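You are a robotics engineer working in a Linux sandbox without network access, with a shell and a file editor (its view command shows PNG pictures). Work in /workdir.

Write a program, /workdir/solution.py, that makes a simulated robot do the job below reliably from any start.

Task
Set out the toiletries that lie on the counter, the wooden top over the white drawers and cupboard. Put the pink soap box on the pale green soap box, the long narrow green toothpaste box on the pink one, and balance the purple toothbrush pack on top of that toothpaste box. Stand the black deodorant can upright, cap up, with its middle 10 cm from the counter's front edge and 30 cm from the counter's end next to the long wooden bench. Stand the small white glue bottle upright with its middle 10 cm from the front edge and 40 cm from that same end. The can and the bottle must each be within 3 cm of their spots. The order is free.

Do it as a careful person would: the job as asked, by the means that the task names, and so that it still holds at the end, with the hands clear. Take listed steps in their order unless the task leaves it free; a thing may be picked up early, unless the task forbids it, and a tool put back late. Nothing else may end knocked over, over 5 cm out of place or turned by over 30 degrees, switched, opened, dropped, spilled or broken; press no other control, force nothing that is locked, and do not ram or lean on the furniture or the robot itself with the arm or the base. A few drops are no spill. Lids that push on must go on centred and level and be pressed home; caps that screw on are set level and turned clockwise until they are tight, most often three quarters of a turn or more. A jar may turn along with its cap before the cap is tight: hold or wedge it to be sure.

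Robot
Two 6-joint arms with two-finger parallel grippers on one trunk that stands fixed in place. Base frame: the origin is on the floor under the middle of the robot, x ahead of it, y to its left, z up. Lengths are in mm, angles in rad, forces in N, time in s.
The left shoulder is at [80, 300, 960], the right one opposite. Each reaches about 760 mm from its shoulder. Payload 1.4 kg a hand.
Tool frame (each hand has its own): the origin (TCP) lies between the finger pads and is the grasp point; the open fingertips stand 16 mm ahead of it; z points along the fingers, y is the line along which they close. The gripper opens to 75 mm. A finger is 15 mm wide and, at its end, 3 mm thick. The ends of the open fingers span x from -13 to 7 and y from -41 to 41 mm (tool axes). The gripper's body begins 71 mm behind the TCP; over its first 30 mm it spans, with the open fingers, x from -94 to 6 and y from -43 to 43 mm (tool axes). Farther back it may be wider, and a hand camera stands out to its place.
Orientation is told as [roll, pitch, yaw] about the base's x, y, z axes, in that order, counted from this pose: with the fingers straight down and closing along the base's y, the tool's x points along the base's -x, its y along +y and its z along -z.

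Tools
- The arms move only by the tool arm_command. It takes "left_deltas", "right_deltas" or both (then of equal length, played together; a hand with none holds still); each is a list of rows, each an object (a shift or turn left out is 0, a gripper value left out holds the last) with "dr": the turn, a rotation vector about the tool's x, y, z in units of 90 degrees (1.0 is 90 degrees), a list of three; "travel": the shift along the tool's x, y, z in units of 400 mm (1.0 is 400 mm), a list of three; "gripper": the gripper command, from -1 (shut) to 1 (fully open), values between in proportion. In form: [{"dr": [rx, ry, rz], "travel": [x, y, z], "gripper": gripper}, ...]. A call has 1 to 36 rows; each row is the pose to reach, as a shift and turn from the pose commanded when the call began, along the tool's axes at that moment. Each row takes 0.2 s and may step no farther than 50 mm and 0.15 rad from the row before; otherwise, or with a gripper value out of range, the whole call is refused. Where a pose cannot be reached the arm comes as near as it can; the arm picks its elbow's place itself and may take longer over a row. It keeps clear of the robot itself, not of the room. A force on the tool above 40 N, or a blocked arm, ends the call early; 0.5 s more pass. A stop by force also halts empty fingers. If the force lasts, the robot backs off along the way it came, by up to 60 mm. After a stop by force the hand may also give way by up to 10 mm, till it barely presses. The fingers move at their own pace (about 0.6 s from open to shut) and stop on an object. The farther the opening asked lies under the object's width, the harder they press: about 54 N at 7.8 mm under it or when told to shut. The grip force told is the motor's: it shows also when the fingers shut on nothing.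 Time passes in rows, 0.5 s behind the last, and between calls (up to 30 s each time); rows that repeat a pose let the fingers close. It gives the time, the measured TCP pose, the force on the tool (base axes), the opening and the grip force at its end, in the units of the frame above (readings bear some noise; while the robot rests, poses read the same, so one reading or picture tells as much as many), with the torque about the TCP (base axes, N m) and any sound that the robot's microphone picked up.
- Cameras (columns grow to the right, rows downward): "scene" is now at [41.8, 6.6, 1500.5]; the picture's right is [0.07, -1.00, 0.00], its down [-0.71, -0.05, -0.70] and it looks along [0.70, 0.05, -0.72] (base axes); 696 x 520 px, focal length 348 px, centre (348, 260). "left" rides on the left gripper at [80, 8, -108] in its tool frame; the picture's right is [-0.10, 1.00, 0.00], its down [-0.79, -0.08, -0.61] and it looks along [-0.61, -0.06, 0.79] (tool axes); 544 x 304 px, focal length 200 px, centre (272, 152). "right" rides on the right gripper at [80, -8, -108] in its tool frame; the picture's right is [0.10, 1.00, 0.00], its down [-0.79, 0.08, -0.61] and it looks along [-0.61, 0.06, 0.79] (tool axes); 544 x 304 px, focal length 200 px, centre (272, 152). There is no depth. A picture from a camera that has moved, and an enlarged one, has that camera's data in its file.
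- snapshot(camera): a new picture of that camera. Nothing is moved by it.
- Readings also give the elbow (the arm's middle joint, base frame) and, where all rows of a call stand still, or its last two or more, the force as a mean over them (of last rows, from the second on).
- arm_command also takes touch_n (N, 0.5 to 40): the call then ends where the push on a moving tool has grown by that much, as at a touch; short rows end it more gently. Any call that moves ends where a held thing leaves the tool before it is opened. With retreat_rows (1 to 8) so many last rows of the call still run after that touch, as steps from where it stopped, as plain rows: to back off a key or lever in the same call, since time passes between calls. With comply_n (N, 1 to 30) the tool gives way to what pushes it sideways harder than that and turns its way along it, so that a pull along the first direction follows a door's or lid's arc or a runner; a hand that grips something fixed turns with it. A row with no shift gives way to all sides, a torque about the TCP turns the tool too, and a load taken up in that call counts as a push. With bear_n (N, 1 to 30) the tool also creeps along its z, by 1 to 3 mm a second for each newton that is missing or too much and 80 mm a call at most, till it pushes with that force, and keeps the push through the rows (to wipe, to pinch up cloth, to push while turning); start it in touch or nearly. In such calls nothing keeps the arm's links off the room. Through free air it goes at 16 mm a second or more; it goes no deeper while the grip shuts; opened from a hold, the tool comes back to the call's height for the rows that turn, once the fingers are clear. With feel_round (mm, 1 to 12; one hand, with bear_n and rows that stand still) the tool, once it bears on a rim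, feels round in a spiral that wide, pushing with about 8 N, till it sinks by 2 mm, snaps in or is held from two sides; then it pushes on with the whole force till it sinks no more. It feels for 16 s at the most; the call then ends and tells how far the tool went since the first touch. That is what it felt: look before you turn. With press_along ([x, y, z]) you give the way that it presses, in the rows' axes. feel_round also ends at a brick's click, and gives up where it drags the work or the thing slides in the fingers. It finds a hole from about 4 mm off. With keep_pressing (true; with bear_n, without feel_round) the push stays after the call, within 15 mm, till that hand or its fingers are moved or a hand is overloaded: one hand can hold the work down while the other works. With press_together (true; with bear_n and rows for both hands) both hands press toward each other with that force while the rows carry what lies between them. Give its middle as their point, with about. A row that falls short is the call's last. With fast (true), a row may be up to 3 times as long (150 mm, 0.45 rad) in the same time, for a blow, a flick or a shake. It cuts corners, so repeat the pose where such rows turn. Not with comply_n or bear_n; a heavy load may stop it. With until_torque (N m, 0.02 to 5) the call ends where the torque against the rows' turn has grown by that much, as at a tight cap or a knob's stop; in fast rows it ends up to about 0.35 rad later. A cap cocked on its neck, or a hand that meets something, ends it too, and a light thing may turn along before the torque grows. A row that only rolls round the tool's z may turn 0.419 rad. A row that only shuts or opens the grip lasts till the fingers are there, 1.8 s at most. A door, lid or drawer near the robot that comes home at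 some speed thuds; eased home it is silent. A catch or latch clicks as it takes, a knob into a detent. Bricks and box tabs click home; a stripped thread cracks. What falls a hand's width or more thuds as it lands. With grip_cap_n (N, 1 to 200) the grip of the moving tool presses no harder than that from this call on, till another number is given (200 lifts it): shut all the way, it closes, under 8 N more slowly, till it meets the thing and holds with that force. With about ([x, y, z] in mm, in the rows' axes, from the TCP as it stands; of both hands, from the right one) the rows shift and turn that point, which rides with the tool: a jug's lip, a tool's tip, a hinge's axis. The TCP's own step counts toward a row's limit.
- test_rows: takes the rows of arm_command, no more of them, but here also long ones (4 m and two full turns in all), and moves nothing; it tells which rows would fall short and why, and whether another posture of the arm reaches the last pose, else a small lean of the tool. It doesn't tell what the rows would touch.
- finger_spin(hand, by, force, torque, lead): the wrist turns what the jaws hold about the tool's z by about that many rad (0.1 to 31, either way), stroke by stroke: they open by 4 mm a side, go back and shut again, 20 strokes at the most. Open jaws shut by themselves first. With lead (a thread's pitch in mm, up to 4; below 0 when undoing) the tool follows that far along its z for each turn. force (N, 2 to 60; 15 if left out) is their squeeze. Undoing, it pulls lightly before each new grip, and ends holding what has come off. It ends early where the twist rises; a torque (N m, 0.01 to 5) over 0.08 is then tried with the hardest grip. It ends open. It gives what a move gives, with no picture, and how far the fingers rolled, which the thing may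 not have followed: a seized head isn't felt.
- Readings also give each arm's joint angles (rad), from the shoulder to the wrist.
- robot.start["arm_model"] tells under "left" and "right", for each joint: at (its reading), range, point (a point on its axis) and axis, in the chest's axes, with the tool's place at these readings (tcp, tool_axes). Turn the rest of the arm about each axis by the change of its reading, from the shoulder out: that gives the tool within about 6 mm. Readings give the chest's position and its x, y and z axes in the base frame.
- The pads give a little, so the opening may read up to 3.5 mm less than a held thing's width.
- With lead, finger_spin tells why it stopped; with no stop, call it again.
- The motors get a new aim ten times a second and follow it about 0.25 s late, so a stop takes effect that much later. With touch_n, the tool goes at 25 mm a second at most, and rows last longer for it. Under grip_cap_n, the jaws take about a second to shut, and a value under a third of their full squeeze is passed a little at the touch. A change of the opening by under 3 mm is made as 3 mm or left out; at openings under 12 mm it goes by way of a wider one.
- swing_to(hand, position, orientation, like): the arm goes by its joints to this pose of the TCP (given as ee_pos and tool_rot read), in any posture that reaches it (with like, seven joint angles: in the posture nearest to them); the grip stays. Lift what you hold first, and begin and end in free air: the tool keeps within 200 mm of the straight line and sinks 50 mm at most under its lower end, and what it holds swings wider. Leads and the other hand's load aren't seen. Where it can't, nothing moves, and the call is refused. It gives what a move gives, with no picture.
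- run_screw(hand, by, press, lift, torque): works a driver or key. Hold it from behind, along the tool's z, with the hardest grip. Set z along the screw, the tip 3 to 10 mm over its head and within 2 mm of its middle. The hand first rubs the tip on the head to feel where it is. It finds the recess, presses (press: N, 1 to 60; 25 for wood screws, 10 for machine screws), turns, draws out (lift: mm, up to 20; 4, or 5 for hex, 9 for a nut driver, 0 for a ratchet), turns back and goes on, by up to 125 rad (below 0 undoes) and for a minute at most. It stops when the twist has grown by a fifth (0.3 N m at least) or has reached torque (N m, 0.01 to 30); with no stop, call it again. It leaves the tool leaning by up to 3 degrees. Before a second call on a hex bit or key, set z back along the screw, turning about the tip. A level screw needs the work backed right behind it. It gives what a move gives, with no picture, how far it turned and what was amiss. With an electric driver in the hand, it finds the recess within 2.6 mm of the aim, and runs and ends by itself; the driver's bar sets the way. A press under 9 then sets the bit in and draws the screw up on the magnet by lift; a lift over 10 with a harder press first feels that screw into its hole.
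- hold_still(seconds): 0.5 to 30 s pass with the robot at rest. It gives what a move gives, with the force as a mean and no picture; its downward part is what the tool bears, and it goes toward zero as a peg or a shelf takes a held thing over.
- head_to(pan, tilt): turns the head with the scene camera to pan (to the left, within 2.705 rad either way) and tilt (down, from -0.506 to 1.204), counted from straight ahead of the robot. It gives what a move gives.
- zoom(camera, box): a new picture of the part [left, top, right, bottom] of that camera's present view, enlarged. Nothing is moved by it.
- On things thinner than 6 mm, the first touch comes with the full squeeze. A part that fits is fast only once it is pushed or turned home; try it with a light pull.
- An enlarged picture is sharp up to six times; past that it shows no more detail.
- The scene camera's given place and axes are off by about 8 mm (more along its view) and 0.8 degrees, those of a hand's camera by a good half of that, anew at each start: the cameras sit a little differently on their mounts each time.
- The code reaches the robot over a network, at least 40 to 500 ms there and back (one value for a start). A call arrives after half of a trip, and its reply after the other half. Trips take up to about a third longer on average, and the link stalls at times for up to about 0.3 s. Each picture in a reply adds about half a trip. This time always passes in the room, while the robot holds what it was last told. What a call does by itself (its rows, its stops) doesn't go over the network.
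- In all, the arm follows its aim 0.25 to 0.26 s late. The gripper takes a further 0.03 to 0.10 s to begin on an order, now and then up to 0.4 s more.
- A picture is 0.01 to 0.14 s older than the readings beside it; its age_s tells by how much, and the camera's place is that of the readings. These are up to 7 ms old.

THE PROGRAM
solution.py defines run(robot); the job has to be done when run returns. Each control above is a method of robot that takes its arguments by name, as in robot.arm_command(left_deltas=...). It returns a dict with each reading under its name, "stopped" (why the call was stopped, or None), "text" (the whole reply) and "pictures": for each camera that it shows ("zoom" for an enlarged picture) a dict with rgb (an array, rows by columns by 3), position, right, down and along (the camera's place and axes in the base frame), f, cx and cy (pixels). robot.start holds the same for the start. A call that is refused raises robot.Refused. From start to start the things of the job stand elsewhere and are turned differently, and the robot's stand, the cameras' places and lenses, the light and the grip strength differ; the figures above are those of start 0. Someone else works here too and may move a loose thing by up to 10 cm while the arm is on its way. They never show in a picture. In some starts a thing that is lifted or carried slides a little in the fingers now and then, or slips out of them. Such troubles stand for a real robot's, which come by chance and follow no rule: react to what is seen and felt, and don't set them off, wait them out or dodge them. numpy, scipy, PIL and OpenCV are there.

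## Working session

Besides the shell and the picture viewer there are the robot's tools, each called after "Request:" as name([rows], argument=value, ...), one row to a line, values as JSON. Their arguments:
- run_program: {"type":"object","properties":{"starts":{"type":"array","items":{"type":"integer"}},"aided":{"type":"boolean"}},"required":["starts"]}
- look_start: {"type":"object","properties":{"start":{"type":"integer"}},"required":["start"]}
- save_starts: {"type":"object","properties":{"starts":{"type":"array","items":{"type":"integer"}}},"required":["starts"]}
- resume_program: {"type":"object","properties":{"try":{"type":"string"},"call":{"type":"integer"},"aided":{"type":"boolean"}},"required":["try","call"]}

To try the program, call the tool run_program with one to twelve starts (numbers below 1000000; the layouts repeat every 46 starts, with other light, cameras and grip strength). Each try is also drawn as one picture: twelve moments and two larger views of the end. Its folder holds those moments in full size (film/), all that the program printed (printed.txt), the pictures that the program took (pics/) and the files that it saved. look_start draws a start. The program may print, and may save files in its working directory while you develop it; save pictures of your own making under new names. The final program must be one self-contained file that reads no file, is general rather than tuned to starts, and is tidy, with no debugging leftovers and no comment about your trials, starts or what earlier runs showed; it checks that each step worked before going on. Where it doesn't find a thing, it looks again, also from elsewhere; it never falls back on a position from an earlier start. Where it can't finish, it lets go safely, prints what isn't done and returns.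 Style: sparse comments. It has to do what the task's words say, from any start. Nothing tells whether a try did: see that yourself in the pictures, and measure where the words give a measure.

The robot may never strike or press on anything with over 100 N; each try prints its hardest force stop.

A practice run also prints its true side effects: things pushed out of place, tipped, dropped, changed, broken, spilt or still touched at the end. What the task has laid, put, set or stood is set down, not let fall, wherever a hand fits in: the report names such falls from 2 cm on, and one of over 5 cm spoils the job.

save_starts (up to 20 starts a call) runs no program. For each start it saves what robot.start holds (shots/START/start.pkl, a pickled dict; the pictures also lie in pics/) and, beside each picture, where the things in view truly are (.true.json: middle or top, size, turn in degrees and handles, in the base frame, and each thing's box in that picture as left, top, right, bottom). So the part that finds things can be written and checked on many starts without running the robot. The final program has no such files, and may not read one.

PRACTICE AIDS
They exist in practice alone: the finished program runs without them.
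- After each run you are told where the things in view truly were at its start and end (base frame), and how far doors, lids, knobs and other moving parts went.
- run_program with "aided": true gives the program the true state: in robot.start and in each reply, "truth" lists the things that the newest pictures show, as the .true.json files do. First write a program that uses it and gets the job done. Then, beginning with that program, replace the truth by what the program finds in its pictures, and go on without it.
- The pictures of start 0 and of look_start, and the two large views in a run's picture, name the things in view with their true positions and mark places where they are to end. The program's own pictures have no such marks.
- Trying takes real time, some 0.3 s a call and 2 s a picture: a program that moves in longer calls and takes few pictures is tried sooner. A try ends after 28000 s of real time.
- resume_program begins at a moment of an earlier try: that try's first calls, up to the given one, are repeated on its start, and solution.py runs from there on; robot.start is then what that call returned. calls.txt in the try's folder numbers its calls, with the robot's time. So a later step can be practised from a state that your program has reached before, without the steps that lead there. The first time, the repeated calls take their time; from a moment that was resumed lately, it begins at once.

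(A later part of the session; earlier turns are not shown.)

```bash
cd /workdir && sed -n 620,1180p solution.py
```

```text
def find_things(view, counter, missing, known, witness=None):
    """The missing things that the picture shows on the counter or on a box, the clearest first."""
    found = {}
    for least in (0.55, 0.35, 0.2, 0.05):
        present = [*known, *found.values()]
        bases = [counter] + [box for box in present if type(box) is Thing and not any(map(box.carries, present))]
        rated = [(value * (1.0 if base is counter else 0.8) * agreement(witness, guess, present), guess)
                 for thing in missing if thing.name not in found and (least > 0.1 or thing.name in BYSTANDERS)
                 for base in bases for value, guess in candidates(view, thing, base, present)
                 if value > least and base.carries(guess)]
        for value, thing in sorted(rated, key=lambda pair: -pair[0]):
            if value > least and thing.name not in found and not any(
                    overlap(thing, other) or overlap(other, thing) for other in [*known, *found.values()]):
                found[thing.name] = thing
    if "pink" in found and "green" in found:
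        pink, green = found["pink"], found["green"]
        if np.less(*[sample(view.tint, surface(view, box, []))[:, 0].mean() for box in (pink, green)]):
            found.update(pink=pink.at(green.p, green.R), green=green.at(pink.p, pink.R))
    return found


def cap_first(view, can, others):
    """The can with its z toward the cap: the purple band is deepest at the cap's rim."""
    def purple(low, high):
        ring = lathe([(z, can.half[0]) for z in np.linspace(low, high, 4)])
        points = can.placed(ring)
        facing = (unit(view.pose.p - points) * unit(ring * [1, 1, 0] @ can.R.T)).sum(1) > 0.15
        uv = view.project(points[facing & view.shows(points, [other for other in others if other.name != "can"])])
        return -sample(view.tint, uv)[:, 1].mean() if len(uv) else np.nan

    lead = purple(3, 14) - purple(-14, -3) + purple(-30, -21) - purple(21, 30)
    return can.at(can.p, can.R @ rx(np.pi)) if lead < 0 else can


# -------------------------------------------------------------------- arms

UPPER_ARM, FOREARM, BEND, WRIST, TOOL = 264.0, 252.25, 0.2402, 73.9, np.array([44.0, 0, 166.4])
# Joints: swivel, shoulder, elbow, wrist pitch, wrist yaw, roll.
LOWEST = np.array([-2.4, -1.4, 0.45, -1.52, -1.38, -2.03])
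HIGHEST = np.array([2.4, 2.0, 2.8, 1.52, 1.38, 2.03])
RESERVE = np.array([0.05, 0.05, 0.17, 0.07, 0.07, 0.07])
PLAY = np.radians([0.25, 0.4, 0.3, 0.42, 0.39, 0.31])
WIDEST = 75.0


class Setback(Exception):
    """A step did not work."""


class GiveUp(Exception):
    """The job cannot be finished."""


def finger_points(opening):
    sections = ((16, -2, 3.5), (4, -13, 7), (-8, -25, 12), (-20, -38, 18),
                (-32, -58, 25), (-44, -88, 28), (-62, -88, 24))
    return np.array([(x, opening / 2 + y, z) for z, back, thickness in sections
                     for x in np.linspace(7, back, 2 + int((7 - back) / 22)) for y in (0 if z > -10 else 3, thickness)])


def hand_points(opening):
    """Balls (x, y, z, radius) that mark out the gripper and its camera, in the tool's axes."""
    finger = finger_points(opening)
    hard = np.concatenate([finger, finger * [1, -1, 1],
                           np.stack(combos(np.linspace(6, -92, 5), np.linspace(-44, 44, 7), -64), 1),
                           np.stack(combos((6, -92), (-44, 0, 44), -82), 1)])
    balls = [(-44, 0, -100, 30), (-44, 0, -130, 30), (-44, 0, -160, 30), (-78, 0, -92, 16), (86, 0, -117, 20)]
    return np.concatenate([np.pad(hard, ((0, 0), (0, 1))), balls, [(x, 0, -118, 7) for x in (0, 22, 44, 66)]])


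class Fingers(Thing):
    """The outline that the open fingers show to their own camera."""

    def __init__(self):
        super().__init__("fingers", (0, 0, 0))
        self.p, self.R = np.zeros(3), np.eye(3)

    def edges(self, eye):
        outline = np.array([[-45, 3.1, -27.8], [-20, 0.9, -1.2], [-2, 0, 13.8], [6.5, 0.9, 15.8], [6.8, 3.8, 15.6],
                            [7, 5.4, 6], [7, 8.7, -12], [7, 15.9, -29.3]]) + [0, WIDEST / 2, 0]
        return self.placed(np.concatenate([polyline(outline), polyline(outline * [1, -1, 1])]))


class Arm:
    """'offset' leads from the tool's pose as read to its pose in the map; 'held' is a thing in the tool's axes."""

    def __init__(self, robot, name):
        self.robot, self.name, self.reading = robot, name, robot.start
        self.side = 1.0 if name == "left" else -1.0
        self.base = np.array([60, 300 * self.side, 960.0])
        self.parked = np.array([1.15 * self.side, -0.35, 1.75, 1.2, 0, 0])
        self.offset, self.lead, self.caution = np.zeros(6), np.zeros(6), 1.0
        self.looked_from = self.mount = self.held = self.width = None

    def read(self):
        R = Rotation.from_euler("xyz", self.reading[self.name + "_tool_rot"]).as_matrix() @ DOWN
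        return Pose(np.array(self.reading[self.name + "_ee_pos"], float), R)

    def opening(self):
        return self.reading[self.name + "_gripper_width"]

    def holds(self):
        """Whether something is between the fingers. A grip that has gone slack is shut again first."""
        for _ in range(2):
            if self.reading[self.name + "_gripper_force"] < 3 and self.opening() > 8:
                self.grip(0)
        return self.opening() > 8

    def mapped(self, read):
        return Pose(read.p + self.offset[:3], turn(self.offset[3:]) @ read.R)

    def unmapped(self, pose):
        return Pose(pose.p - self.offset[:3], turn(-self.offset[3:]) @ pose.R)

    def pose(self):
        return self.mapped(self.read())

    def load(self):
        """The held thing in the map."""
        return self.held.at(*(self.pose() * self.held))

    def joints(self, pose):
        pose = self.unmapped(pose)
        wrist = pose.p - pose.R @ TOOL - self.base
        swivel = np.arctan2(wrist[..., 1], wrist[..., 0])
        M = rz(-swivel) @ pose.R
        pitch = np.arctan2(M[..., 0, 2], M[..., 2, 2]) % (2 * np.pi)
        out, up = norm(wrist[..., :2]) - 20 - WRIST * np.sin(pitch), wrist[..., 2] - WRIST * np.cos(pitch)
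        cosine = (out ** 2 + up ** 2 - UPPER_ARM ** 2 - FOREARM ** 2) / (2 * UPPER_ARM * FOREARM)
        bend = np.arccos(np.clip(cosine, -1, 1))
        shoulder = np.arctan2(out, up) - np.arctan2(FOREARM * np.sin(bend), UPPER_ARM + FOREARM * np.cos(bend))
        return np.stack([swivel, shoulder, bend + BEND, pitch - shoulder - bend - BEND,
                         -np.arcsin(np.clip(M[..., 1, 2], -1, 1)), np.arctan2(M[..., 1, 0], M[..., 1, 1])], -1)

    def links(self, q):
        """Shoulder, elbow, wrist pitch and wrist yaw joint, and the axes of the link that ends in the last."""
        swivel, pitch = rz(q[..., 0]), q[..., 1:4].sum(-1)
        shoulder = self.base + 20 * swivel[..., 0]
        elbow = shoulder + UPPER_ARM * (swivel @ ry(q[..., 1]))[..., 2]
        wrist = elbow + FOREARM * (swivel @ ry(q[..., 1] + q[..., 2] - BEND))[..., 2]
        axes = swivel @ ry(pitch)
        return shoulder, elbow, wrist, wrist + WRIST * axes[..., 2], axes

    def tool(self, q):
        *_, yaw_joint, axes = self.links(q)
        R = axes @ rx(q[..., 4]) @ rz(q[..., 5])
        return self.mapped(Pose(yaw_joint + R @ TOOL, R))

    def strain(self, pose, reserve=1.0):
        """How awkward the pose is for the arm; infinite where it is out of reach."""
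        q = self.joints(pose)
        slack = np.minimum(q - LOWEST, HIGHEST - q) - reserve * RESERVE
        cost = np.exp(-np.maximum(slack, 0) / 0.15).sum(-1) + q ** 2 @ [0.3, 0, 0, 0, 0.3, 0.1]
        return np.where(slack.min(-1) > 0, cost, np.inf)

    def balls(self, pose, opening, held=None):
        """Middles and radii of balls that mark out the arm, its hand and what that holds."""
        shoulder, elbow, wrist, yaw_joint, axes = self.links(self.joints(pose))
        arm = np.stack([shoulder + (elbow - shoulder) * t for t in (0.5, 0.75, 1)]
                       + [elbow + (wrist - elbow) * t for t in (0.2, 0.4, 0.6, 0.8, 1)]
                       + [(wrist + yaw_joint) / 2] + [yaw_joint - axes[..., 0] * d for d in (55, 80, -40)], -2)
        hand = hand_points(opening)
        if held:
            hand = np.concatenate([hand, np.pad(held.placed(held.skin()), ((0, 0), (0, 1)))])
        points = np.concatenate([pose.placed(hand[:, :3]), arm + self.offset[:3]], -2)
        return points, np.append(hand[:, 3], [42, 45, 52, 48, 42, 42, 42, 45, 45, 36, 36, 28])

    def clearance(self, pose, solids, opening, held=None):
        return gap(*self.balls(pose, opening, held), solids)

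    def command(self, rows, **options):
        self.reading = self.robot.arm_command(**{self.name + "_deltas": rows}, **options)
        return self.reading["stopped"]

    def follow(self, path):
        """Runs through these joint angles. Friction makes a joint trail its aim, so the aim leads it."""
        for part in np.array_split(path, 1 + len(path) // 17):
            q = self.joints(self.pose())
            aims, part = [q + self.lead], [(q + part[0]) / 2, *part]
            for change, goal in zip(np.diff([q, *part], axis=0), part):
                play = PLAY * [1, norm((self.links(goal)[2] - self.base)[:2]) / 270, 1, 1, 1, 1]
                self.lead = np.clip(self.lead + 4 * change, -play, play)
                aims.append(goal + self.lead)
            poses = self.unmapped(self.tool(np.array(aims)))
            steps = poses.pick(0).inverse() * poses.pick(slice(1, None))
            stopped = self.command([{"travel": (p / 400).tolist(), "dr": (turn_of(R) / (np.pi / 2)).tolist()}
                                    for p, R in zip(*steps)])
            self.lead = np.clip(aims[-1] - self.joints(self.pose()), -play, play)
            if self.reading[self.name + "_wrist_force"][2] > 10:
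                self.command([{}] * 5, comply_n=1.5)
                stopped = stopped or f"the {self.name} hand came down on something"
            if stopped:
                raise Setback(stopped)
            if self.miss(self.tool(part[-1])) > 30:
                raise Setback(f"the {self.name} arm fell short")

    def miss(self, goal):
        return norm(self.pose().p - goal.p) + 40 * norm(turn_of(self.pose().R.T @ goal.R))

    def glide(self, goal, step=7, within=None):
        """Goes straight to the pose; with a tolerance, it makes up for what the soft joints leave over."""
        for _ in range(3 if within else 1):
            if within and self.miss(goal) < within:
                break
            start = self.pose()
            swing = turn_of(goal.R @ start.R.T)
            t = np.linspace(0, 1, 2 + int(max(norm(goal.p - start.p) / step, norm(swing) / 0.08)))[1:, None]
            self.follow(self.joints(Pose(start.p + t * (goal.p - start.p), turn(t * swing) @ start.R)))

    def touch_down(self):
        """Creeps down until what the hand holds bears on something; False if it doesn't within some centimetres."""
        height = np.inf
        for _ in range(4):
            stopped = self.command([{}] * 6, bear_n=1.5, press_along=(-UP @ self.pose().R).tolist())
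            if stopped:
                raise Setback(stopped)
            before, height = height, self.pose().p[2]
            if before - height < 3:
                return True
        return False

    def sweep(self, stations, step):
        """Joint angles along straight legs through the stations, at most a step of the tool apart."""
        stations, path = np.array(stations), []
        for a, b in zip(stations, stations[1:]):
            poses = self.tool(np.linspace(a, b, 21))
            swings = turn_of(poses.R[1:] @ inv(poses.R[:-1]))
            widest = max(norm(np.diff(poses.p, axis=0)).max(), 300 * norm(swings).max())
            path.append(np.linspace(a, b, 2 + int(20 * widest / step))[1:])
        return np.concatenate(path)

    def route(self, goal, solids):
        start, lift = self.joints(self.pose()), np.array([0, -1.0, 0, 0, 0, 0])
        first, last = self.clearance(self.tool(np.array([start, goal])), solids, self.opening(), self.held) - 2
        ways = [[]] + [way for u in (0.1, 0.2, 0.35, 0.55)
                       for way in ([(start + goal) / 2 + u * lift], [start + u * lift, goal + u * lift])]
        for spread in np.linspace(0.05, 0.4, 80):
            vias = np.array([start, goal]) + RANDOM.uniform(0, 0.6, (2, 1)) * lift + RANDOM.normal(0, spread, (2, 6))
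            ways.append(np.clip(vias, LOWEST + RESERVE, HIGHEST - RESERVE))
        for vias in ways:
            poses = self.tool(self.sweep([start, *vias, goal], 12))
            steps = np.arange(len(poses.p))
            needed = np.minimum(22, np.minimum(first + 1.5 * steps, last + 1.5 * steps[::-1]))
            if (self.clearance(poses, solids, self.opening(), self.held) > needed).all():
                return [start, *vias, goal]
        raise Setback(f"the {self.name} arm has no free way")

    def travel(self, goal, solids):
        self.follow(self.sweep(self.route(goal, solids), 26))

    def grip(self, opening, **options):
        self.command([{"gripper": 2 * opening / WIDEST - 1}] * 2, **options)

    def release(self):
        self.grip(min(WIDEST, self.opening() + 30))
        self.glide(backed_off(self.pose()), step=10)

    def view(self):
        """What the hand's camera sees past the fingers, in the tool's axes."""
        view = View(self.robot.snapshot(camera=self.name)["pictures"][self.name])
        view.pose = self.mount
        finger = finger_points(self.opening())
        for part in (finger, finger * [1, -1, 1], CORNERS * [50, 44, 13] + [-43, 0, -69]):
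            view.cover(part, 3)
        return view

    def find_mount(self):
        """Measures the camera's place on the hand by the open fingers."""
        pictures = [self.robot.snapshot(camera=self.name)["pictures"][self.name],
                    self.robot.zoom(camera=self.name, box=[181, 90, 363, 192])["pictures"]["zoom"]]
        views = [View(picture) for picture in pictures]
        self.mount = self.read().inverse() * views[0].pose
        for view, scale, stages in zip(views, (1.0, 0.3), ([(16, 1500), (4, 0)], [(6, 100), (4, 0)])):
            view.pose = self.mount
            spread = scale * np.array([4, 4, 4, 0.006, 0.006, 0.006])
            view.pose = align(view, [Fingers()], [], self.mount.p, spread, stages)[0].inverse() * self.mount
            if view.support(Fingers())[0] > 0.5:
                self.mount = view.pose


# ---------------------------------------------------------------- planning

Grasps = namedtuple("Grasps", "pick grip cost")
Goals = namedtuple("Goals", "pose cost")
Plan = namedtuple("Plan", "arm pick goal cost")
Shove = namedtuple("Shove", "thing contact normal stroke outcome")
HOVER = 60.0


def way_out(pose):
    """The way by which the open fingers come and go."""
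    direction = 0.6 * UP - pose.R[..., 2]
    return unit(direction - pose.R[..., 1] * (direction * pose.R[..., 1]).sum(-1)[..., None])


def backed_off(pose, distance=HOVER):
    return pose.shifted(distance * way_out(pose))


def grip_width(thing):
    return 2 * thing.parts[1][1][1] if isinstance(thing, Pack) else 2 * thing.footing()[1][1]


def opening_for(thing):
    return min(WIDEST, grip_width(thing) + 30)


def tip_depth(R, opening):
    """How far the lowest corner of the fingertips lies under the TCP."""
    tips = np.stack(combos((-2, 7), (-opening / 2 - 3.5, opening / 2 + 3.5), 16), 1)
    return -(R[..., 2, :] @ tips.T).min(-1)


def grasps(thing, count=5000):
    """Random grasps: the tool as it picks the thing, and in the thing's axes once the jaws have squared it."""
    if thing.leans():
        twin = thing.at(thing.p, thing.settled())
        pick, grip, cost = grasps(twin, count)
        raised = pick.shifted(UP * RANDOM.uniform(0, 7, (count, 1)))
        return Grasps(thing.pose() * twin.pose().inverse() * raised, grip, cost)
    heading, (length, _, height) = thing.footing()
    bottom, top = thing.heights()
    heading = heading + np.pi * RANDOM.integers(0, 2, count)
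    reaching = RANDOM.random(count) < (0.4 if isinstance(thing, Pack) else 0.1)
    tilt = np.where(reaching, RANDOM.uniform(-0.9, -0.78, count), RANDOM.uniform(-1, 1, count))
    lean = RANDOM.uniform(-0.3, 0.3, count) * RANDOM.choice([0, 0.5, 1], count)
    offset = np.where(reaching, -RANDOM.power(1.5, count), RANDOM.uniform(-1, 1, count))
    offset *= 14 if isinstance(thing, Bottle) else 0.8 * length - 10
    cost = np.abs(lean) / 0.06 + (lean / 0.15) ** 2 + (offset / (0.3 * length)) ** 2 + 0.5 * tilt ** 2
    level = thing.p[2] - 4 + RANDOM.uniform(0, 1, count) * max(height - 25, 0)
    if isinstance(thing, Bottle) and height > length:
        askew = RANDOM.uniform(-np.pi / 2, np.pi / 2, count)
        heading, tilt, lean, offset = heading + askew, 1.4 * tilt, 0 * lean, 0 * offset
        cost = np.sin(askew) ** 2 * (2 if thing.symmetry else 0)
        level = bottom + 2 * thing.parts[0][1][2] * RANDOM.uniform(0.45, 0.65, count)
    square, R = rz(heading) @ ry(tilt) @ DOWN, rz(heading) @ rx(lean) @ ry(tilt) @ DOWN
    p = thing.p + offset[:, None] * rz(heading)[..., 0]
    p[:, 2] = np.maximum(level, bottom + tip_depth(R, opening_for(thing)) + (4 if isinstance(thing, Pack) else 6))
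    p[:, :2] -= 5 * R[:, :2, 2]
    bite = top - p[:, 2] + tip_depth(square, 0) - grip_width(thing) / 2 * np.abs(lean)
    cost = np.where(bite > min(0.55 * (top - bottom), 32), cost, np.inf)
    squared = Pose(thing.p + apply(square @ inv(R), p - thing.p), square)
    return Grasps(Pose(p, R), thing.pose().inverse() * squared, cost)


def ease(arm, pose, opening, reserve=1.0, loaded=False):
    """The cost of working at the poses, by the joints and the height over the counter alone."""
    before, reserve = pose.shifted(UP * 0.75 * HOVER) if loaded else pose, reserve * arm.caution
    cost = np.maximum(arm.strain(pose, reserve), arm.strain(before, reserve))
    cost += 0.3 * arm.strain(backed_off(pose), reserve)
    ok = np.isfinite(cost)
    hand = hand_points(opening)
    heights = pose.p[ok, 2:] + pose.R[ok, 2] @ hand[:, :3].T - hand[:, 3] - TOP
    spare = ((heights + 2) / (4 + 0.05 * norm(hand[:, :3] - UP * 16))).min(-1)
    cost[ok] += np.where(spare > reserve, 2 * np.exp(2 - 2 * np.maximum(spare, 1)), np.inf)
    return cost


def crowding(arm, pose, opening, solids, reserve=1.0):
    """The cost of the nearness of other things at the poses and on the way out."""
    room = np.min([arm.clearance(backed_off(pose, d), solids, opening) - 0.08 * d for d in (0, HOVER / 2, HOVER)], 0)
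    return np.where(room > 1 + 2 * reserve, 8 * np.exp(-np.maximum(room, 0) / 8), np.inf)


def hand_gap(pose, opening, thing):
    hand = hand_points(opening)
    return gap(pose.placed(hand[:, :3]), hand[:, 3], thing.solids())


def cheapest(cost, extra, batch=150, batches=10):
    """The index with the least cost plus extra(indices), which is slow and never negative; None if there is none."""
    order = np.argsort(cost)[:np.isfinite(cost).sum()]
    if len(order) > batch * batches:
        ranks = np.geomspace(batch, batch + len(order) - 1, batch * batches).round().astype(int) - batch
        order = order[np.unique(ranks)]
    best, least = None, np.inf
    for start in range(0, len(order), batch):
        indices = order[start:start + batch]
        if cost[indices[0]] + 0.3 > least:
            break
        total = cost[indices] + extra(indices)
        if total.min() < least:
            best, least = indices[total.argmin()], total.min()
    return best, least


def least_costly(plans):
    return min(filter(None, plans), key=lambda plan: plan.cost, default=None)


def plan_move(arm, thing, goals, solids):
    """The best grasp with which the arm can bring the thing to one of the goals, or None."""
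    options, opening = grasps(thing), opening_for(thing)
    pick_cost = options.cost + ease(arm, options.pick, opening)
    usable = np.flatnonzero(np.isfinite(pick_cost))[:800]
    g, k = combos(usable, np.flatnonzero(np.isfinite(goals.cost)))
    if len(g) > 40000:
        g, k = RANDOM.permutation(np.stack([g, k], 1))[:40000].T
    place = goals.pose.pick(k) * options.grip.pick(g)

    def extra(i):
        pick = options.pick.pick(g[i])
        cost = crowding(arm, pick, opening, solids) + crowding(arm, place.pick(i), opening, solids)
        return np.where(hand_gap(pick, opening, thing) > 1, cost, np.inf)

    best, cost = cheapest(pick_cost[g] + goals.cost[k] + ease(arm, place, opening, loaded=True), extra)
    return None if best is None else Plan(arm, options.pick.pick(g[best]), goals.pose.pick(k[best]), cost)


def plan_place(arm, goals, solids):
    """The best of the goals for what the arm holds, or None."""
    opening = min(WIDEST, arm.opening() + 30)
    for reserve, lift in ((0.7, 0), (0.3, 0), (0.1, 0), (0.1, 6), (0.1, 12)):
        poses = goals.pose.shifted(UP * lift)
        place = poses * arm.held.pose().inverse()
        best, _ = cheapest(goals.cost + ease(arm, place, opening, reserve, loaded=True),
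                           lambda i: crowding(arm, place.pick(i), opening, solids, reserve))
        if best is not None:
            return poses.pick(best)
    return None


def lift_for(arm, solids):
    """The end of a straight lift that leads the hand and its load away from what is near."""
    start, aside = arm.pose(), np.concatenate([np.zeros((1, 3)), lathe([(0, 14), (0, 28)])[::2]])
    shifts = np.linspace(0.2, 1, 5)[:, None, None] * (HOVER * way_out(start) + aside)
    way = Pose(start.p + shifts, start.R + np.zeros(shifts.shape[:2] + (1, 1)))
    cost = np.exp(-arm.clearance(way, solids, arm.opening(), arm.held) / 8).sum(0) + norm(aside) / 100
    return way.pick((-1, np.argmin(np.where(np.isfinite(arm.strain(way.pick(-1), 0.5)), cost, np.inf))))


def vantage(arm, view, pose, base, solids):
    """A pose above this one from which the hand's view, in the tool's axes, shows the base past the held thing."""
    aside = np.concatenate([np.zeros((1, 3)), lathe([(0, 35), (0, 70)])[::3]])
    poses = Pose(pose.p + aside + UP * 0.75 * HOVER, np.tile(pose.R, (len(aside), 1, 1)))
    shown = view.shows(poses.inverse().placed(base.grid(8).reshape(-1, 3))).mean(-1)
    free = np.isfinite(arm.strain(poses, 0.5)) & (arm.clearance(poses, solids, arm.opening(), arm.held) > 22)
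    return poses.pick(np.argmax(np.where(free, shown - norm(aside) / 350, -1)))


def free_goals(thing, pose, cost, others, least=5):
    room = gap(pose.placed(thing.skin()), 0.0, solids_of(others))
    return Goals(pose, np.where(room > least, cost + 3 * np.exp(-np.maximum(room - least, 0) / 8), np.inf))


def stack_goals(thing, support, others):
    """On the middle of the support, best in line with it."""
    askew, rest = np.arange(48) * np.pi / 24, thing.rest()
    p = thing.resting(support.p, rest, support.heights()[1]).p
    pose = Pose(np.tile(p, (len(askew), 1)), rz(support.footing()[0] + askew) @ rest)
    cost = (8 if isinstance(thing, Pack) else 4) * np.abs(np.sin(askew))
    taller = [other for other in others if other.heights()[1] > support.heights()[1] + 1]
    return free_goals(thing, pose, cost, taller, 1)


def spot_goals(thing, spot, others):
    shifts = np.concatenate([np.zeros((1, 3)), lathe([(0, 9), (0, 17)])[::3]])
    i, yaw = combos(np.arange(len(shifts)), np.arange(36) * np.pi / 18)
    p = thing.resting(spot, np.eye(3), TOP).p + shifts[i]
    return free_goals(thing, Pose(p, rz(yaw)), (norm(shifts[i]) / 4) ** 2, others)


def spare_goals(thing, rest, counter, others, count=400):
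    """Free places on the counter's front half, the nearer to the thing the better."""
    places = counter.grid(10, inset=70).reshape(-1, 3)
    places = RANDOM.permutation(places[places[:, 0] < counter.p[0] - 40])[:count]
    p = places + UP * (thing.resting((0, 0), rest, TOP).p[2] - TOP)
    pose = Pose(p, rz(RANDOM.uniform(-np.pi, np.pi, count)) @ rest)
    room = gap(pose.placed(thing.skin()), 0.0, solids_of(others))
    return Goals(pose, np.where(room > 25, norm(p - thing.p) / 200 + (60 - room) / 12, np.inf))


def nearby_goals(goal):
    shifts = np.concatenate([np.zeros((1, 3)), lathe([(0, 12)])[::4]])
    i, yaw = combos(np.arange(len(shifts)), np.linspace(-0.2, 0.2, 5))
    return Goals(Pose(goal.p + shifts[i], rz(yaw) @ goal.R), norm(shifts[i]) / 6 + 10 * np.abs(yaw))


def outlook(arms, thing, goals, solids):
    """A quick estimate of the cost of a move to the goals, as a function of where the thing lies."""
    options, opening, tables = grasps(thing, 2000), opening_for(thing), []
    grips = np.flatnonzero(np.isfinite(options.cost))
    k = np.argsort(goals.cost)[:min(32, np.isfinite(goals.cost).sum())]
    for arm in arms if len(k) else []:
        place = goals.pose.pick(k[None]) * options.grip.pick(grips[:, None])
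        cost = goals.cost[k] + ease(arm, place, opening, loaded=True)
        g = np.flatnonzero(np.isfinite(cost.min(1)))[:400]
        place = place.pick((g, cost[g].argmin(1)))
        cost = options.cost[grips[g]] + cost[g].min(1) + crowding(arm, place, opening, solids)
        tables.append((arm, thing.pose().inverse() * options.pick.pick(grips[g]), cost))

    def effort(at):
        costs = [np.inf]
        for arm, picks, cost in tables:
            picks = at.pose() * picks
            cost = cost + ease(arm, picks, opening)
            costs.append(cheapest(cost, lambda i: crowding(arm, picks.pick(i), opening, solids), 25, 2)[1])
        return min(costs)

    return effort


def shoves(thing, counter, solids):
    """Ways to slide the thing with the shut fingertips against one of its sides."""
    heading, (length, width, _) = thing.footing()
    axis, parts, options = rz(heading)[:, 0], (0, 0.3, 0.6, 1), []
    for side, along, distance in product(range(4), (-0.7, -0.55, -0.3, 1e-3, 0.3, 0.55, 0.7), (45, 80, 120, 160)):
        normal = rz(heading + side * np.pi / 2)[:, 0]
        if side % 2:
            contact = thing.p + normal * (grip_width(thing) / 2 + 3) + along * length * axis
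            pivot = thing.p - axis * 0.8 * length / along
            angle = distance / (np.cross(UP, contact - pivot) @ -normal)
            if abs(angle) < 0.9:
                options.append((contact, normal, [twist(np.array([0, 0, 0, 0, 0, angle * t]), pivot) for t in parts]))
        elif abs(along) < 0.1:
            contact = thing.p + normal * length
            options.append((contact, normal, [Pose(-normal * distance * t, np.eye(3)) for t in parts]))
    for contact, normal, motions in options:
        stages = [thing.at(*(motion * thing)) for motion in motions]
        points = np.array([stage.placed(thing.skin()) for stage in stages])
        points[..., 2] = points[..., 2].clip(TOP + 5)
        room = gap(points, 0.0, solids)
        if room.min() >= min(10, room[0] - 1) and counter.from_middle(stages[-1].p) < 0.85:
            yield Shove(thing, contact, normal, motions[-1].placed(contact[None])[0] - contact, stages[-1])


def plan_shove(arms, shove, solids, count=3000):
    """The best pose of a hand at the start of the shove, or None."""
    thing, stroke, plans = shove.thing, shove.stroke - 8 * shove.normal, []
    for arm in arms:
        bearing = np.arctan2(*(shove.contact - arm.base)[1::-1]) + RANDOM.normal(0, 0.25, count)
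        pitch, shallow = RANDOM.uniform(0, 1.2, count), RANDOM.choice([0, 0, 0.25, 0.5], count)
        R = rz(bearing) @ ry(-pitch) @ DOWN @ rz(RANDOM.uniform(-1.9, 1.9, count))
        sink = (1.25 - shallow) * thing.footing()[1][2]
        slope = R[:, :, 2] @ shove.normal / -R[:, 2, 2] + RANDOM.uniform(0, 0.8, count)
        tips = shove.contact + (4 + sink * np.maximum(slope, 0))[:, None] * shove.normal
        touch = Pose(tips - apply(R, [2.5, 0, 16]), R)
        touch.p[:, 2] = thing.heights()[1] - sink + tip_depth(R, 0)
        cost = ease(arm, touch, 0, 0.5) + ease(arm, touch.shifted(stroke), 0, 0.5) / 2 + 2 * pitch ** 2 + 8 * shallow

        def extra(i):
            way = Pose(touch.p[i] + np.linspace(0, 1, 6)[:, None, None] * stroke, R[i] + np.zeros((6, 1, 1, 1)))
            room = np.where(hand_gap(touch.pick(i), 0, thing) > -1, arm.clearance(way, solids, 0).min(0), 0)
            return np.where(room > 10, crowding(arm, touch.pick(i), 0, solids) + 8 * np.exp(-np.abs(room) / 15), np.inf)

        best, least = cheapest(cost, extra, 25, 4)
        plans.append(None if best is None else Plan(arm, touch.pick(best), touch.pick(best).shifted(stroke), least))
    return least_costly(plans)


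def search_shoves(arms, thing, counter, solids, effort):
    """The cheapest series of shoves that ends in a finite effort: its whole cost, first shove and that one's plan."""
    def guess(at):
        axis = rz(at.footing()[0])[:, 0]
        reach = min(norm(at.p - arm.base) - 150 * abs(axis @ unit(at.p - arm.base)) for arm in arms)
        return 22 + max(reach - 400, 0) / 12 + (60 - gap(at.placed(at.skin()), 0.0, solids)) / 12

    def expand(at, spent, first):
        for shove in shoves(at, counter, solids):
            rest = effort(shove.outcome)
            heappush(heap, (spent + 8 + min(rest, guess(shove.outcome)), next(serial), spent, rest, shove, None, first))
```

```bash
cd /workdir && sed -n 1180,1790p solution.py
```

```text
            heappush(heap, (spent + 8 + min(rest, guess(shove.outcome)), next(serial), spent, rest, shove, None, first))

    heap, serial, expanded = [], count_up(), 0
    expand(thing, 0, None)
    for _ in range(250):
        if not heap:
            break
        total, _, spent, rest, shove, plan, first = heappop(heap)
        if plan is None:
            plan = plan_shove(arms, shove, solids)
            if plan:
                first = first or (shove, plan)
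                heappush(heap, (total + plan.cost - 4, next(serial), spent + 4 + plan.cost, rest, shove, plan, first))
        elif rest < np.inf:
            return (spent + rest, *first)
        elif expanded < 5:
            expanded += 1
            expand(shove.outcome, spent, first)
    return np.inf, None, None


def squared(held):
    """The thing in the tool's axes once the jaws have turned and pushed it square between them."""
    R = held.R
    if held.symmetry or abs(R[1, 2]) < 0.5:
        axis = np.abs(R[1]).argmax() if held.symmetry else None
        across = R[:, axis] * np.sign(R[1, axis]) if held.symmetry else unit([0, 1, 0] - R[:, 2] * R[1, 2])
        if type(held) is not Bottle or across[1] > 0.9:
            R = Rotation.align_vectors([[0, 1, 0]], [across])[0].as_matrix() @ R
    return held.at(held.p * [1, 0, 1], R)


# ----------------------------------------------------------------- the job

# What each thing goes on, or how far it stands from the front edge and from the end at the bench.
TARGETS = {"can": (100, 300), "glue": (100, 400), "pink": "green", "paste": "pink", "pack": "paste"}
WORDS = {"pink": "pink soap box", "green": "green soap box", "paste": "toothpaste box", "pack": "toothbrush pack",
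         "can": "deodorant can", "glue": "glue bottle"}
SQUEEZE = {"pink": 20, "paste": 20, "pack": 15, "can": 40, "glue": 15}
HEAD_AIMS = ((0.15, 0.85), (0.0, 0.75), (0.35, 0.95), (-0.2, 0.9))
ROOM = [Solid(UP * (TOP - 500), np.eye(3), np.array([2000, 2000, 500.0])),
        Solid(UP * 1300, np.eye(3), np.array([130, 130, 400.0]), True)]
HARD = 14.0
ROUNDS = 40


class Job:
    def __init__(self, robot):
        self.robot = robot
        self.arms = [Arm(robot, "left"), Arm(robot, "right")]
        self.models, self.things = make_things(), {}
        self.counter = self.head = self.witness = None
        self.tries = Tally()

    def others(self, *names):
        return [thing for thing in self.things.values() if thing.name not in names]

    def solids(self):
        return ROOM + solids_of(self.others())

    def note(self, name, thing):
        self.things.pop(name, None)
        if thing:
            self.things[name] = thing

    def carrier(self):
        return next((arm for arm in self.arms if arm.held), None)

    def bare(self, name):
        return not any(map(self.things[name].carries, self.others(name)))

    def missing(self):
        held = [arm.held.name for arm in self.arms if arm.held]
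        return [thing for name, thing in self.models.items() if name not in self.things and name not in held]

    # Seeing

    def close_up(self, points, margin):
        uv = self.head.project(points)
        half = min(((uv.max(0) - uv.min(0) + 2 * margin) / self.head.size).max(), 1.0) * self.head.size / 2
        middle = np.clip((uv.max(0) + uv.min(0)) / 2, half, self.head.size - half)
        box = np.concatenate([middle - half, middle + half]).round().astype(int).tolist()
        view = View(self.robot.zoom(camera="scene", box=box)["pictures"]["zoom"])
        view.pose = self.head.pose
        for arm in self.arms:
            view.cover_balls(*arm.balls(arm.pose(), arm.opening(), arm.held))
        return view

    def counter_view(self):
        return self.close_up(self.counter.placed(CORNERS * self.counter.half), 14)

    def aim_head(self, pan, tilt):
        """Finds the counter from this pose of the head, and ties the head's camera to it."""
        self.robot.head_to(pan=pan, tilt=tilt)
        head = View(self.robot.snapshot(camera="scene")["pictures"]["scene"])
        known, self.head, self.counter = self.counter, head, find_counter(head)[0]
        view = self.counter_view()
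        counter, fix = find_counter(view)
        view.pose = fix * view.pose
        found = view.support(counter)[0] > 0.75
        self.counter = known or (counter if found else None)
        if found:
            head.pose = self.counter.pose() * counter.pose().inverse() * view.pose
        return found

    def find_view(self, aims):
        if not any(self.aim_head(*aim) for aim in aims):
            raise GiveUp("the counter was not found")

    def inspect(self, thing):
        """The thing's pose from an enlarged picture."""
        view, others = self.close_up(thing.placed(CORNERS * thing.half), 25), self.others(thing.name)
        guesses = [thing]
        if thing.name == "glue" and thing.R[2, 2] > 0.5:
            guesses += [thing.at(thing.p, rz(yaw) @ thing.R) for yaw in np.arange(1, 6) * np.pi / 6]
        fitted = [refit(view, guess, others, 4, 3 / thing.half[:2].max(), 18) for guess in guesses]
        thing = max(fitted, key=lambda guess: view.support(guess, others)[0])
        return cap_first(view, thing, others) if thing.name == "can" else thing

    def merit(self, view, thing):
        others = self.others(thing.name)
        return rating(view, thing, others) * agreement(self.witness, thing, others) - 0.15 * thing.leans()

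    def recheck(self, view, thing):
        """The thing's pose by the head's view, or None if it has gone."""
        name, others = thing.name, self.others(thing.name)
        hidden = view.support(thing, others)[1] < 12
        if hidden and not thing.doubted:
            return thing
        seen = refit(view, thing, others, 4, 4 / thing.half.max(), 8)
        if rating(view, seen, others) < 0.6 and name not in BYSTANDERS:
            wider = refit(view, thing, others, 12, 8 / thing.half.max(), 24)
            seen = wider if rating(view, wider, others) > rating(view, seen, others) + 0.1 else seen
        value = rating(view, seen, others)
        if thing.doubted or (value < 0.6 and name not in BYSTANDERS):
            rival = find_things(view, self.counter, [thing], others, self.witness).get(name)
            if rival and self.merit(view, rival) > max(self.merit(view, seen) + (-0.05 if thing.doubted else 0.1), 0.3):
                return self.inspect(rival)
        if hidden and self.carrier():
            return (self.witness and self.search(self.witness, name)) or thing.at(*thing.pose())
        if value < 0.25:
            return None
        if value > rating(view, thing, others) + 0.1 and name not in BYSTANDERS:
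            return self.inspect(seen)
        return thing.at(*(thing if type(thing) is Bottle and norm(seen.p - thing.p) < 6 else seen).pose())

    def find_fallen(self, view, thing):
        """Tries poses on and against the others for a thing that may have fallen, unless it is clearly seen."""
        name = thing.name
        bar = self.merit(view, self.things[name]) if name in self.things else 0.0
        if name not in self.things or (bar < 0.65 and self.bare(name) and not self.done(name)):
            guesses = tumbled(view, thing, self.counter, self.others(name))
            best = max(guesses, key=lambda guess: self.merit(view, guess), default=None)
            if best and self.merit(view, best) > max(bar + 0.05, 0.4):
                self.things[name] = self.inspect(best)

    def survey(self):
        """Checks the map against the head's picture, and looks for what has left its place."""
        view = self.counter_view()
        view.classify(self.counter)
        checked = [thing for thing in self.others() if thing.doubted or not self.carrier()]
        for thing in sorted(checked, key=lambda thing: -thing.p[2]):
            self.note(thing.name, self.recheck(view, thing))
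        for name, thing in sorted(self.things.items(), key=lambda item: item[1].p[2]):
            if not thing.leans() and not any(base.carries(thing) for base in [self.counter, *self.others(name)]):
                del self.things[name]
        found = find_things(view, self.counter, self.missing(), self.others(), self.witness)
        self.things.update(found)
        self.things.update({name: self.inspect(thing) for name, thing in found.items() if name not in BYSTANDERS})
        for thing in checked:
            if type(thing) is not Bottle and (self.tries["fell", thing.name] or not self.counter.carries(thing)):
                self.find_fallen(view, thing)
        self.witness = None

    def search(self, view, name):
        """The thing, if a hand's view shows it clearly."""
        view.classify(self.counter)
        found = find_things(view, self.counter, [self.models[name]], self.others(name)).get(name)
        return found if found and rating(view, found, self.others(name)) > 0.45 else None

    def lost(self):
        return [thing.name for thing in self.missing() if thing.name not in BYSTANDERS]

    def scout(self):
        """Looks for lost things with the head turned another way, then with the hands' cameras."""
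        self.find_view(RANDOM.permutation(HEAD_AIMS).tolist())
        self.survey()
        for arm, swivel in product(self.arms, (0.1, -0.35, -0.8)):
            if self.lost():
                with suppress(Setback):
                    arm.travel(np.array([swivel * arm.side, 0.05, 1.2, 1.4, 0, 0]), self.solids())
                    view = self.look(arm)
                    for name in self.lost():
                        self.note(name, self.search(view, name))
                self.withdraw(arm)

    def find_held(self, arm, view):
        """Follows the held thing's slide in the fingers, and masks it in the view."""
        name = arm.held.name
        if not arm.holds():
            raise Setback(f"the {WORDS[name]} slipped out")
        arm.held = refit_held(view, arm.held)
        if (view.support(arm.held)[0] < 0.6 or abs(arm.opening() - arm.width) > 4) and self.tries["put down", name] < 2:
            self.put_down(arm)
            raise Setback(f"the {WORDS[name]} was badly held")
        for hull in arm.held.hulls:
            view.cover(arm.held.placed(hull), 3)

    def locate(self, arm, view, doubt, skipped):
        """Fits the hand's view to the map: a score, the hand's pose, and the things that don't fit, the worst first."""
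        hand, marks = arm.pose(), [self.counter, *self.others(*BYSTANDERS, *skipped)]
        view.pose = hand * arm.mount
        spread = doubt * np.array([8, 8, 6, 0.04, 0.04, 0.04])
        stages = [(int(6 + 28 * doubt), int(3000 * doubt)), (8, 200), (4, 0)]
        unused = self.others(*[mark.name for mark in marks])
        hand = align(view, marks, unused, hand.p, spread, stages)[0].inverse() * hand
        view.pose = hand * arm.mount
        fits = {mark.name: view.support(mark, self.others()) for mark in [self.counter, *self.others(*BYSTANDERS)]}
        misfits = {name: count * (0.8 - share) for name, (share, count) in fits.items() if name != "counter"}
        amiss = sorted((name for name in misfits if misfits[name] > 4), key=misfits.get, reverse=True)
        scores = [max(count * (share - 0.6), -30 if name == "counter" else -3) for name, (share, count) in fits.items()]
        return sum(scores) - 2 * doubt, hand, amiss

    def look(self, arm):
        """Measures where the hand is in the map, and returns its view there."""
        view, q = arm.view(), arm.joints(arm.pose())
        if arm.held:
            self.find_held(arm, view)
        fits = []
        for doubt in (1.5 if arm.looked_from is None else min(1.0, 0.15 + norm(q - arm.looked_from) / 2), 1.8):
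            fits.append(self.locate(arm, view, doubt, []))
            if fits[-1][2]:
                fits.append(self.locate(arm, view, doubt, fits[-1][2][:1]))
            score, hand, amiss = max(fits, key=lambda fit: fit[0])
            if score > 28 or (score > 5 and not amiss):
                break
        view.pose = hand * arm.mount
        if score > 0:
            arm.offset, arm.looked_from = np.append(hand.p - arm.read().p, turn_of(hand.R @ arm.read().R.T)), q
        for name in amiss:
            if self.bare(name) and view.support(self.things[name], self.others())[1] >= 25:
                self.track(view, name, insist=False)
        if score <= 0:
            raise Setback("the hand's camera does not bear the map out")
        return view

    def track(self, view, name, insist=True):
        """The thing as the hand sees it now."""
        thing, others = self.things[name], self.others(name)
        seen = refit(view, thing, others, 3, 2 / thing.half.max(), 10)
        share, count = view.support(seen, others)
        if count >= 12 and share >= 0.7:
            self.things[name] = seen
        elif count >= 12 and share < 0.55 and (insist or self.tries["doubted", name] < 2):
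            thing.doubted, self.witness = True, view
            self.tries["doubted", name] += 1
            raise Setback(f"the {WORDS[name]} is not where it was seen")
        return self.things[name]

    # Moving

    def lose(self, arm):
        """Notes that the held thing is now somewhere under the hand."""
        thing, arm.held = arm.load(), None
        self.things[thing.name] = thing.resting(thing.p, thing.settled(), TOP)
        self.things[thing.name].doubted = True
        self.tries["fell", thing.name] += 1

    def withdraw(self, arm):
        """Parks an empty hand; one that holds something stays over the counter."""
        if arm.held and not arm.holds():
            self.lose(arm)
        if arm.held:
            self.find_held(arm, arm.view())
            if arm.clearance(arm.pose(), self.solids(), arm.opening(), arm.held) < 10:
                arm.glide(arm.pose().shifted(UP * 35))
        elif norm(arm.joints(arm.pose()) - arm.parked) > 0.2:
            if arm.clearance(arm.pose(), self.solids(), arm.opening()) < 12:
                arm.glide(backed_off(arm.pose(), 45))
            arm.travel(arm.parked, self.solids())

    def approach(self, arm, name, pose, opening, last_look):
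        """Brings the hand over the pose, which goes with the thing, and returns the pose as last seen."""
        relative = self.things[name].pose().inverse() * pose
        arm.grip(opening, grip_cap_n=SQUEEZE[name])
        arm.travel(arm.joints(backed_off(pose)), self.solids())
        for _ in range(4):
            pose = self.track(self.look(arm), name).pose() * relative
            poses, solids = pose.pick(None), solids_of(self.others(name))
            if not np.isfinite(ease(arm, poses, opening, 0) + crowding(arm, poses, opening, solids, 0)):
                raise Setback(f"the {WORDS[name]} cannot be reached that way")
            waiting = backed_off(pose, last_look)
            if norm(arm.pose().p - waiting.p) < 4:
                break
            arm.glide(waiting, within=2.5)
        return pose

    def fetch(self, name, plan):
        arm, thing = plan.arm, self.things[name]
        flat = isinstance(thing, Pack)
        pose = self.approach(arm, name, plan.pick, opening_for(thing), 26 if flat else 38).shifted(UP * 5 * flat)
        arm.glide(pose, within=2.2)
        if min(arm.miss(pose), arm.miss(pose.shifted(-UP * 5))) > 7:
            raise Setback(f"the fingers do not get round the {WORDS[name]}")
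        thing = self.track(self.look(arm), name)
        if flat:
            # The fingers narrow above the card, so that they take the blister and not the card's edges.
            arm.grip(28)
            arm.glide(arm.pose().shifted(UP * (pose.p[2] - 5 - arm.pose().p[2])), within=2.2)
        arm.grip(0)
        if not -7 < arm.opening() - grip_width(thing) < (13 if thing.name == "glue" else 8):
            arm.grip(opening_for(thing))
            raise Setback(f"the grip on the {WORDS[name]} is wrong")
        arm.held, arm.width = squared(thing.at(*(arm.pose().inverse() * self.things.pop(name)))), arm.opening()
        arm.glide(lift_for(arm, solids_of(self.others())), step=10)

    def lower(self, arm, pose, firm):
        """Lowers the held thing: by feel onto the firm counter, by sight onto the stack, which a push might tip."""
        if firm:
            if not arm.touch_down() or arm.pose().p[2] > pose.p[2] + 22:
                return False
            arm.offset[2] += pose.p[2] - arm.pose().p[2]
            return True
        for _ in range(4):
            arm.glide(pose.shifted(-UP * 2.5), step=5)
            if norm((arm.pose().p - pose.p)[:2]) > 4.5:
                arm.glide(pose.shifted(UP * 12), within=2.5)
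            elif arm.pose().p[2] < pose.p[2] + 2:
                break
        return arm.pose().p[2] < pose.p[2] + 8

    def set_down(self, arm, goals, base):
        """Sets the held thing down at one of the goals, which go with the base; False if none is in reach."""
        name, relative, chosen, firm = arm.held.name, base.pose().inverse() * goals.pose, None, base is self.counter
        for _ in range(8):
            if chosen is None:
                view = arm.view()
                self.find_held(arm, view)
                goal = plan_place(arm, Goals(base.pose() * relative, goals.cost), solids_of(self.others()))
                if goal is None:
                    return False
                chosen, pose = base.pose().inverse() * goal, goal * arm.held.pose().inverse()
                above = pose.shifted(UP * 0.75 * HOVER) if firm else vantage(arm, view, pose, base, self.solids())
                arm.travel(arm.joints(above), self.solids())
            view = self.look(arm)
            base = base if firm else self.track(view, base.name, insist=self.counter.carries(base))
            goal = base.pose() * chosen
            pose = goal * arm.held.pose().inverse()
            if not np.isfinite(ease(arm, pose.pick(None), arm.opening(), 0)):
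                chosen = None
            elif arm.miss(pose.shifted(UP * 16)) < 5:
                break
            else:
                arm.glide(pose.shifted(UP * 16), within=2.5)
        else:
            raise Setback(f"the {WORDS[name]} does not come to rest over its place")
        if not self.lower(arm, pose, firm) or not arm.holds():
            raise Setback(f"the {WORDS[name]} has not come down on its place")
        self.things[name], arm.held = arm.held.resting(arm.load().p, goal.R, base.heights()[1]), None
        self.tries["doubted", name] = 0
        arm.release()
        return True

    def put_down(self, arm):
        """Lowers the held thing by feel alone and lets it go: right where it is, if it is level and has room there."""
        thing, solids = arm.load(), solids_of(self.others())
        self.tries["put down", thing.name] += 1
        below = thing.resting(thing.p, thing.R, TOP)
        level = abs(thing.rest()[2] @ thing.R[2]) > 0.985
        if not (level and self.counter.from_middle(thing.p) < 0.9 and gap(below.placed(below.skin()), 0.0, solids) > 5):
            goal = plan_place(arm, self.spares(thing, thing.rest()), solids)
            if goal:
                arm.glide(arm.pose().shifted(UP * 30))
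                arm.travel(arm.joints((goal * arm.held.pose().inverse()).shifted(UP * 0.75 * HOVER)), self.solids())
        if not any(arm.touch_down() for _ in range(5)):
            raise Setback(f"the {WORDS[thing.name]} does not come down")
        self.lose(arm)
        arm.release()

    def shove(self, shove, plan):
        arm, name = plan.arm, shove.thing.name
        arm.glide(self.approach(arm, name, plan.pick, 0, 28), within=3)
        self.things[name], shove.outcome.doubted = shove.outcome, True
        arm.glide(arm.pose().shifted(plan.goal.p - plan.pick.p))
        arm.glide(arm.pose().shifted(UP * 45 - 6 * unit(shove.stroke)))

    # Deciding

    def done(self, name):
        thing, target = self.things.get(name), TARGETS.get(name)
        if thing is None or target is None:
            return thing is not None
        if isinstance(target, str):
            base = self.things.get(target)
            return self.done(target) and base.carries(thing) and base.from_middle(thing.p) < 0.55
        return thing.R[2, 2] > 0.9 and norm((thing.p - self.counter.spot(*target))[:2]) < 24

    def undone(self):
        return [name for name in TARGETS if not self.done(name)]

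    def ready(self, name):
        return not isinstance(TARGETS[name], str) or self.done(TARGETS[name])

    def imagine(self, thing):
        other = copy.copy(self)
        other.things = {**self.things, thing.name: thing}
        return other

    def when_due(self, name):
        """The scene as it will be once what goes under the thing has been stacked."""
        if self.ready(name):
            return self
        scene = self.when_due(TARGETS[name])
        under = scene.things[TARGETS[name]]
        plan = scene.best_move(under)
        return scene.imagine(under.at(*(plan.goal if plan else scene.goals(under).pose.pick(0))))

    def goals(self, thing):
        target, others = TARGETS[thing.name], self.others(thing.name)
        if isinstance(target, str):
            return stack_goals(thing, self.things[target], others)
        return spot_goals(thing, self.counter.spot(*target), others)

    def spares(self, thing, rest):
        """Places that keep clear of the other things and of the spots."""
        reserved = [self.models[name].resting(self.counter.spot(*target), np.eye(3), TOP)
                    for name, target in TARGETS.items() if not isinstance(target, str) and name != thing.name]
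        return spare_goals(thing, rest, self.counter, self.others(thing.name) + reserved)

    def best_move(self, thing, goals=None):
        others = self.others(thing.name)
        if any(map(thing.carries, others)):
            return None
        goals = goals or self.goals(thing)
        return least_costly(plan_move(arm, thing, goals, solids_of(others)) for arm in self.arms)

    def outlook(self, thing, goals=None):
        return outlook(self.arms, thing, goals or self.goals(thing), solids_of(self.others(thing.name)))

    def effort(self, name):
        plan = self.when_due(name).best_move(self.things[name])
        return plan.cost if plan else 40.0

    def hindrance(self, thing):
        """A cost for how much harder the thing, at this pose, makes it to bring what goes under it."""
        scene, first = self.imagine(thing), [name for name in self.under(thing.name) if not self.done(name)]
        return sum(5 * max(scene.effort(name) - self.effort(name) - 1, 0) for name in first)

    def good_spares(self, thing, onward):
        """Spare places, rated also by the cost of going on from them."""
        goals = self.spares(thing, thing.rest())
        best = np.argsort(goals.cost)[:min(80, np.isfinite(goals.cost).sum())]
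        return Goals(goals.pose.pick(best), goals.cost[best] + [onward(thing.at(*goals.pose.pick(i))) for i in best])

    def detour(self, thing, onward):
        """The cheapest way to make the thing handy: its whole cost, first shove (None for a move) and first plan."""
        others = self.others(thing.name)
        if any(map(thing.carries, others)):
            return np.inf, None, None
        spares = self.good_spares(thing, onward)
        plan = self.best_move(thing, spares)
        ways = [(4 + plan.cost, None, plan) if plan else (np.inf, None, None)]
        if not thing.footing()[1].argmax() and self.counter.carries(thing):
            aside = self.outlook(thing, spares)
            ways.append(search_shoves(self.arms, thing, self.counter, solids_of(others),
                                      lambda at: min(onward(at), 4 + aside(at))))
        return min(ways, key=lambda way: way[0])

    # Acting

    def deliver(self, arm):
        thing = arm.load()
        self.tries["deliver"] += 1
        if self.tries["deliver"] > 5:
            self.put_down(arm)
        elif not (self.ready(thing.name) and self.tries["deliver"] <= 3
                  and self.set_down(arm, self.goals(thing), self.things.get(TARGETS[thing.name], self.counter))):
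            self.set_aside(arm)

    def set_aside(self, arm):
        thing = arm.load()
        if not any(self.set_down(arm, self.spares(thing, rest), self.counter) for rest in [thing.rest(), *thing.rests]):
            raise Setback(f"there is no place for the {WORDS[thing.name]}")

    def bring(self, name):
        plan = self.best_move(self.things[name])
        if plan:
            self.tries["deliver"] = 0
            self.fetch(name, plan)
            self.deliver(plan.arm)
        return bool(plan)

    def restage(self, name, plan):
        self.tries["deliver"] = 3
        self.fetch(name, plan)
        if not self.set_down(plan.arm, nearby_goals(plan.goal), self.counter):
            self.set_aside(plan.arm)

    def make_handy(self, name):
        """Moves a thing that will be hard to bring from where it lies; False if that needn't or can't be done now."""
        thing, later = self.things[name], self.when_due(name)
        direct = later.best_move(thing)
        if (direct and (direct.cost < HARD or self.tries["moved", name])) or self.tries["moved", name] >= 7:
            return False
        onward = later.outlook(thing)
        cost, shove, plan = self.detour(thing, onward)
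        if direct and cost > 1.5 * direct.cost:
            return False
        if plan:
            cost += self.hindrance(shove.outcome if shove else thing.at(*plan.goal))
        if later is not self and cost > 25 and not self.tries["idle"] and later.detour(thing, onward)[0] < cost - 5:
            return False
        if plan is None:
            return not direct and self.clear_way(name)
        self.tries["moved", name] += 1
        self.shove(shove, plan) if shove else self.restage(name, plan)
        return True

    def clear_way(self, name):
        """Sets aside one of the job's things that keeps this one from being moved."""
        thing = self.things[name]
        for other in sorted(self.others(name, "green", *BYSTANDERS), key=lambda other: norm(other.p - thing.p))[:3]:
            if self.tries["cleared", other.name] >= 2 or (self.done(other.name) and not self.tries["idle"]):
                continue
            spares = self.spares(other, other.rest())
            if self.known(other.name):
                onward = (lambda at: 0) if self.done(other.name) else self.when_due(other.name).outlook(other)
                spares = self.good_spares(other, onward)
            near = np.maximum(300 - norm(spares.pose.p - thing.p), 0) / 20
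            plan = self.best_move(other, Goals(spares.pose, spares.cost + near))
            if plan:
                scene = self.imagine(other.at(*plan.goal))
                later = scene.when_due(name)
                if later.best_move(thing) or scene.detour(thing, later.outlook(thing))[2]:
                    self.tries["cleared", other.name] += 1
                    self.restage(other.name, plan)
                    return True
        return False

    def known(self, name):
        return all(part in self.things for part in [name, *self.under(name)])

    def under(self, name):
        target = TARGETS.get(name)
        return [target, *self.under(target)] if isinstance(target, str) else []

    def advance(self):
        """Takes the next step; False if there is none."""
        if self.carrier():
            self.deliver(self.carrier())
            return True
        if self.lost() and self.tries["scout", len(self.lost())] < 2:
            self.tries["scout", len(self.lost())] += 1
            self.scout()
        loose = [name for name in self.undone() if self.known(name)]
        early = [name for name in loose if not self.under(name) and not self.tries["cleared", name]]
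        return (any(map(self.bring, early)) or any(map(self.make_handy, loose))
                or any(self.bring(name) for name in loose if name not in early and self.ready(name)))

    def prepare(self):
        for arm in self.arms:
            hand = arm.pose()
            if hand.p[2] < TOP + 100:
                arm.glide(hand.shifted([-10, 0, TOP + 115 - hand.p[2]]), step=25)
            arm.travel(arm.parked, ROOM)
            arm.grip(WIDEST)
            arm.find_mount()
        self.find_view(HEAD_AIMS)

    def work(self):
        for _ in range(ROUNDS):
            try:
                if self.counter is None:
                    self.prepare()
                for arm in self.arms:
                    self.withdraw(arm)
                    arm.caution = 0.6 ** self.tries["idle"]
                self.survey()
                if not self.undone():
                    return
                self.tries["idle"] = 0 if self.advance() else self.tries["idle"] + 1
                if self.tries["idle"] > 2:
                    raise GiveUp("there is no way forward")
            except GiveUp:
                raise
            except Exception as setback:
                print("Trying again:", setback)
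        raise GiveUp("too many steps went wrong")

    def let_go(self):
        for arm in self.arms:
            with suppress(Exception):
                if arm.held and arm.holds():
                    self.put_down(arm)
            with suppress(Exception):
                arm.grip(WIDEST)
                arm.held = None
                self.withdraw(arm)


def run(robot):
    job = Job(robot)
    try:
        job.work()
        print("All toiletries are set out.")
    except GiveUp as reason:
        job.let_go()
        print(f"Stopped, as {reason}. Not in place:", ", ".join(WORDS[name] for name in job.undone()))
```

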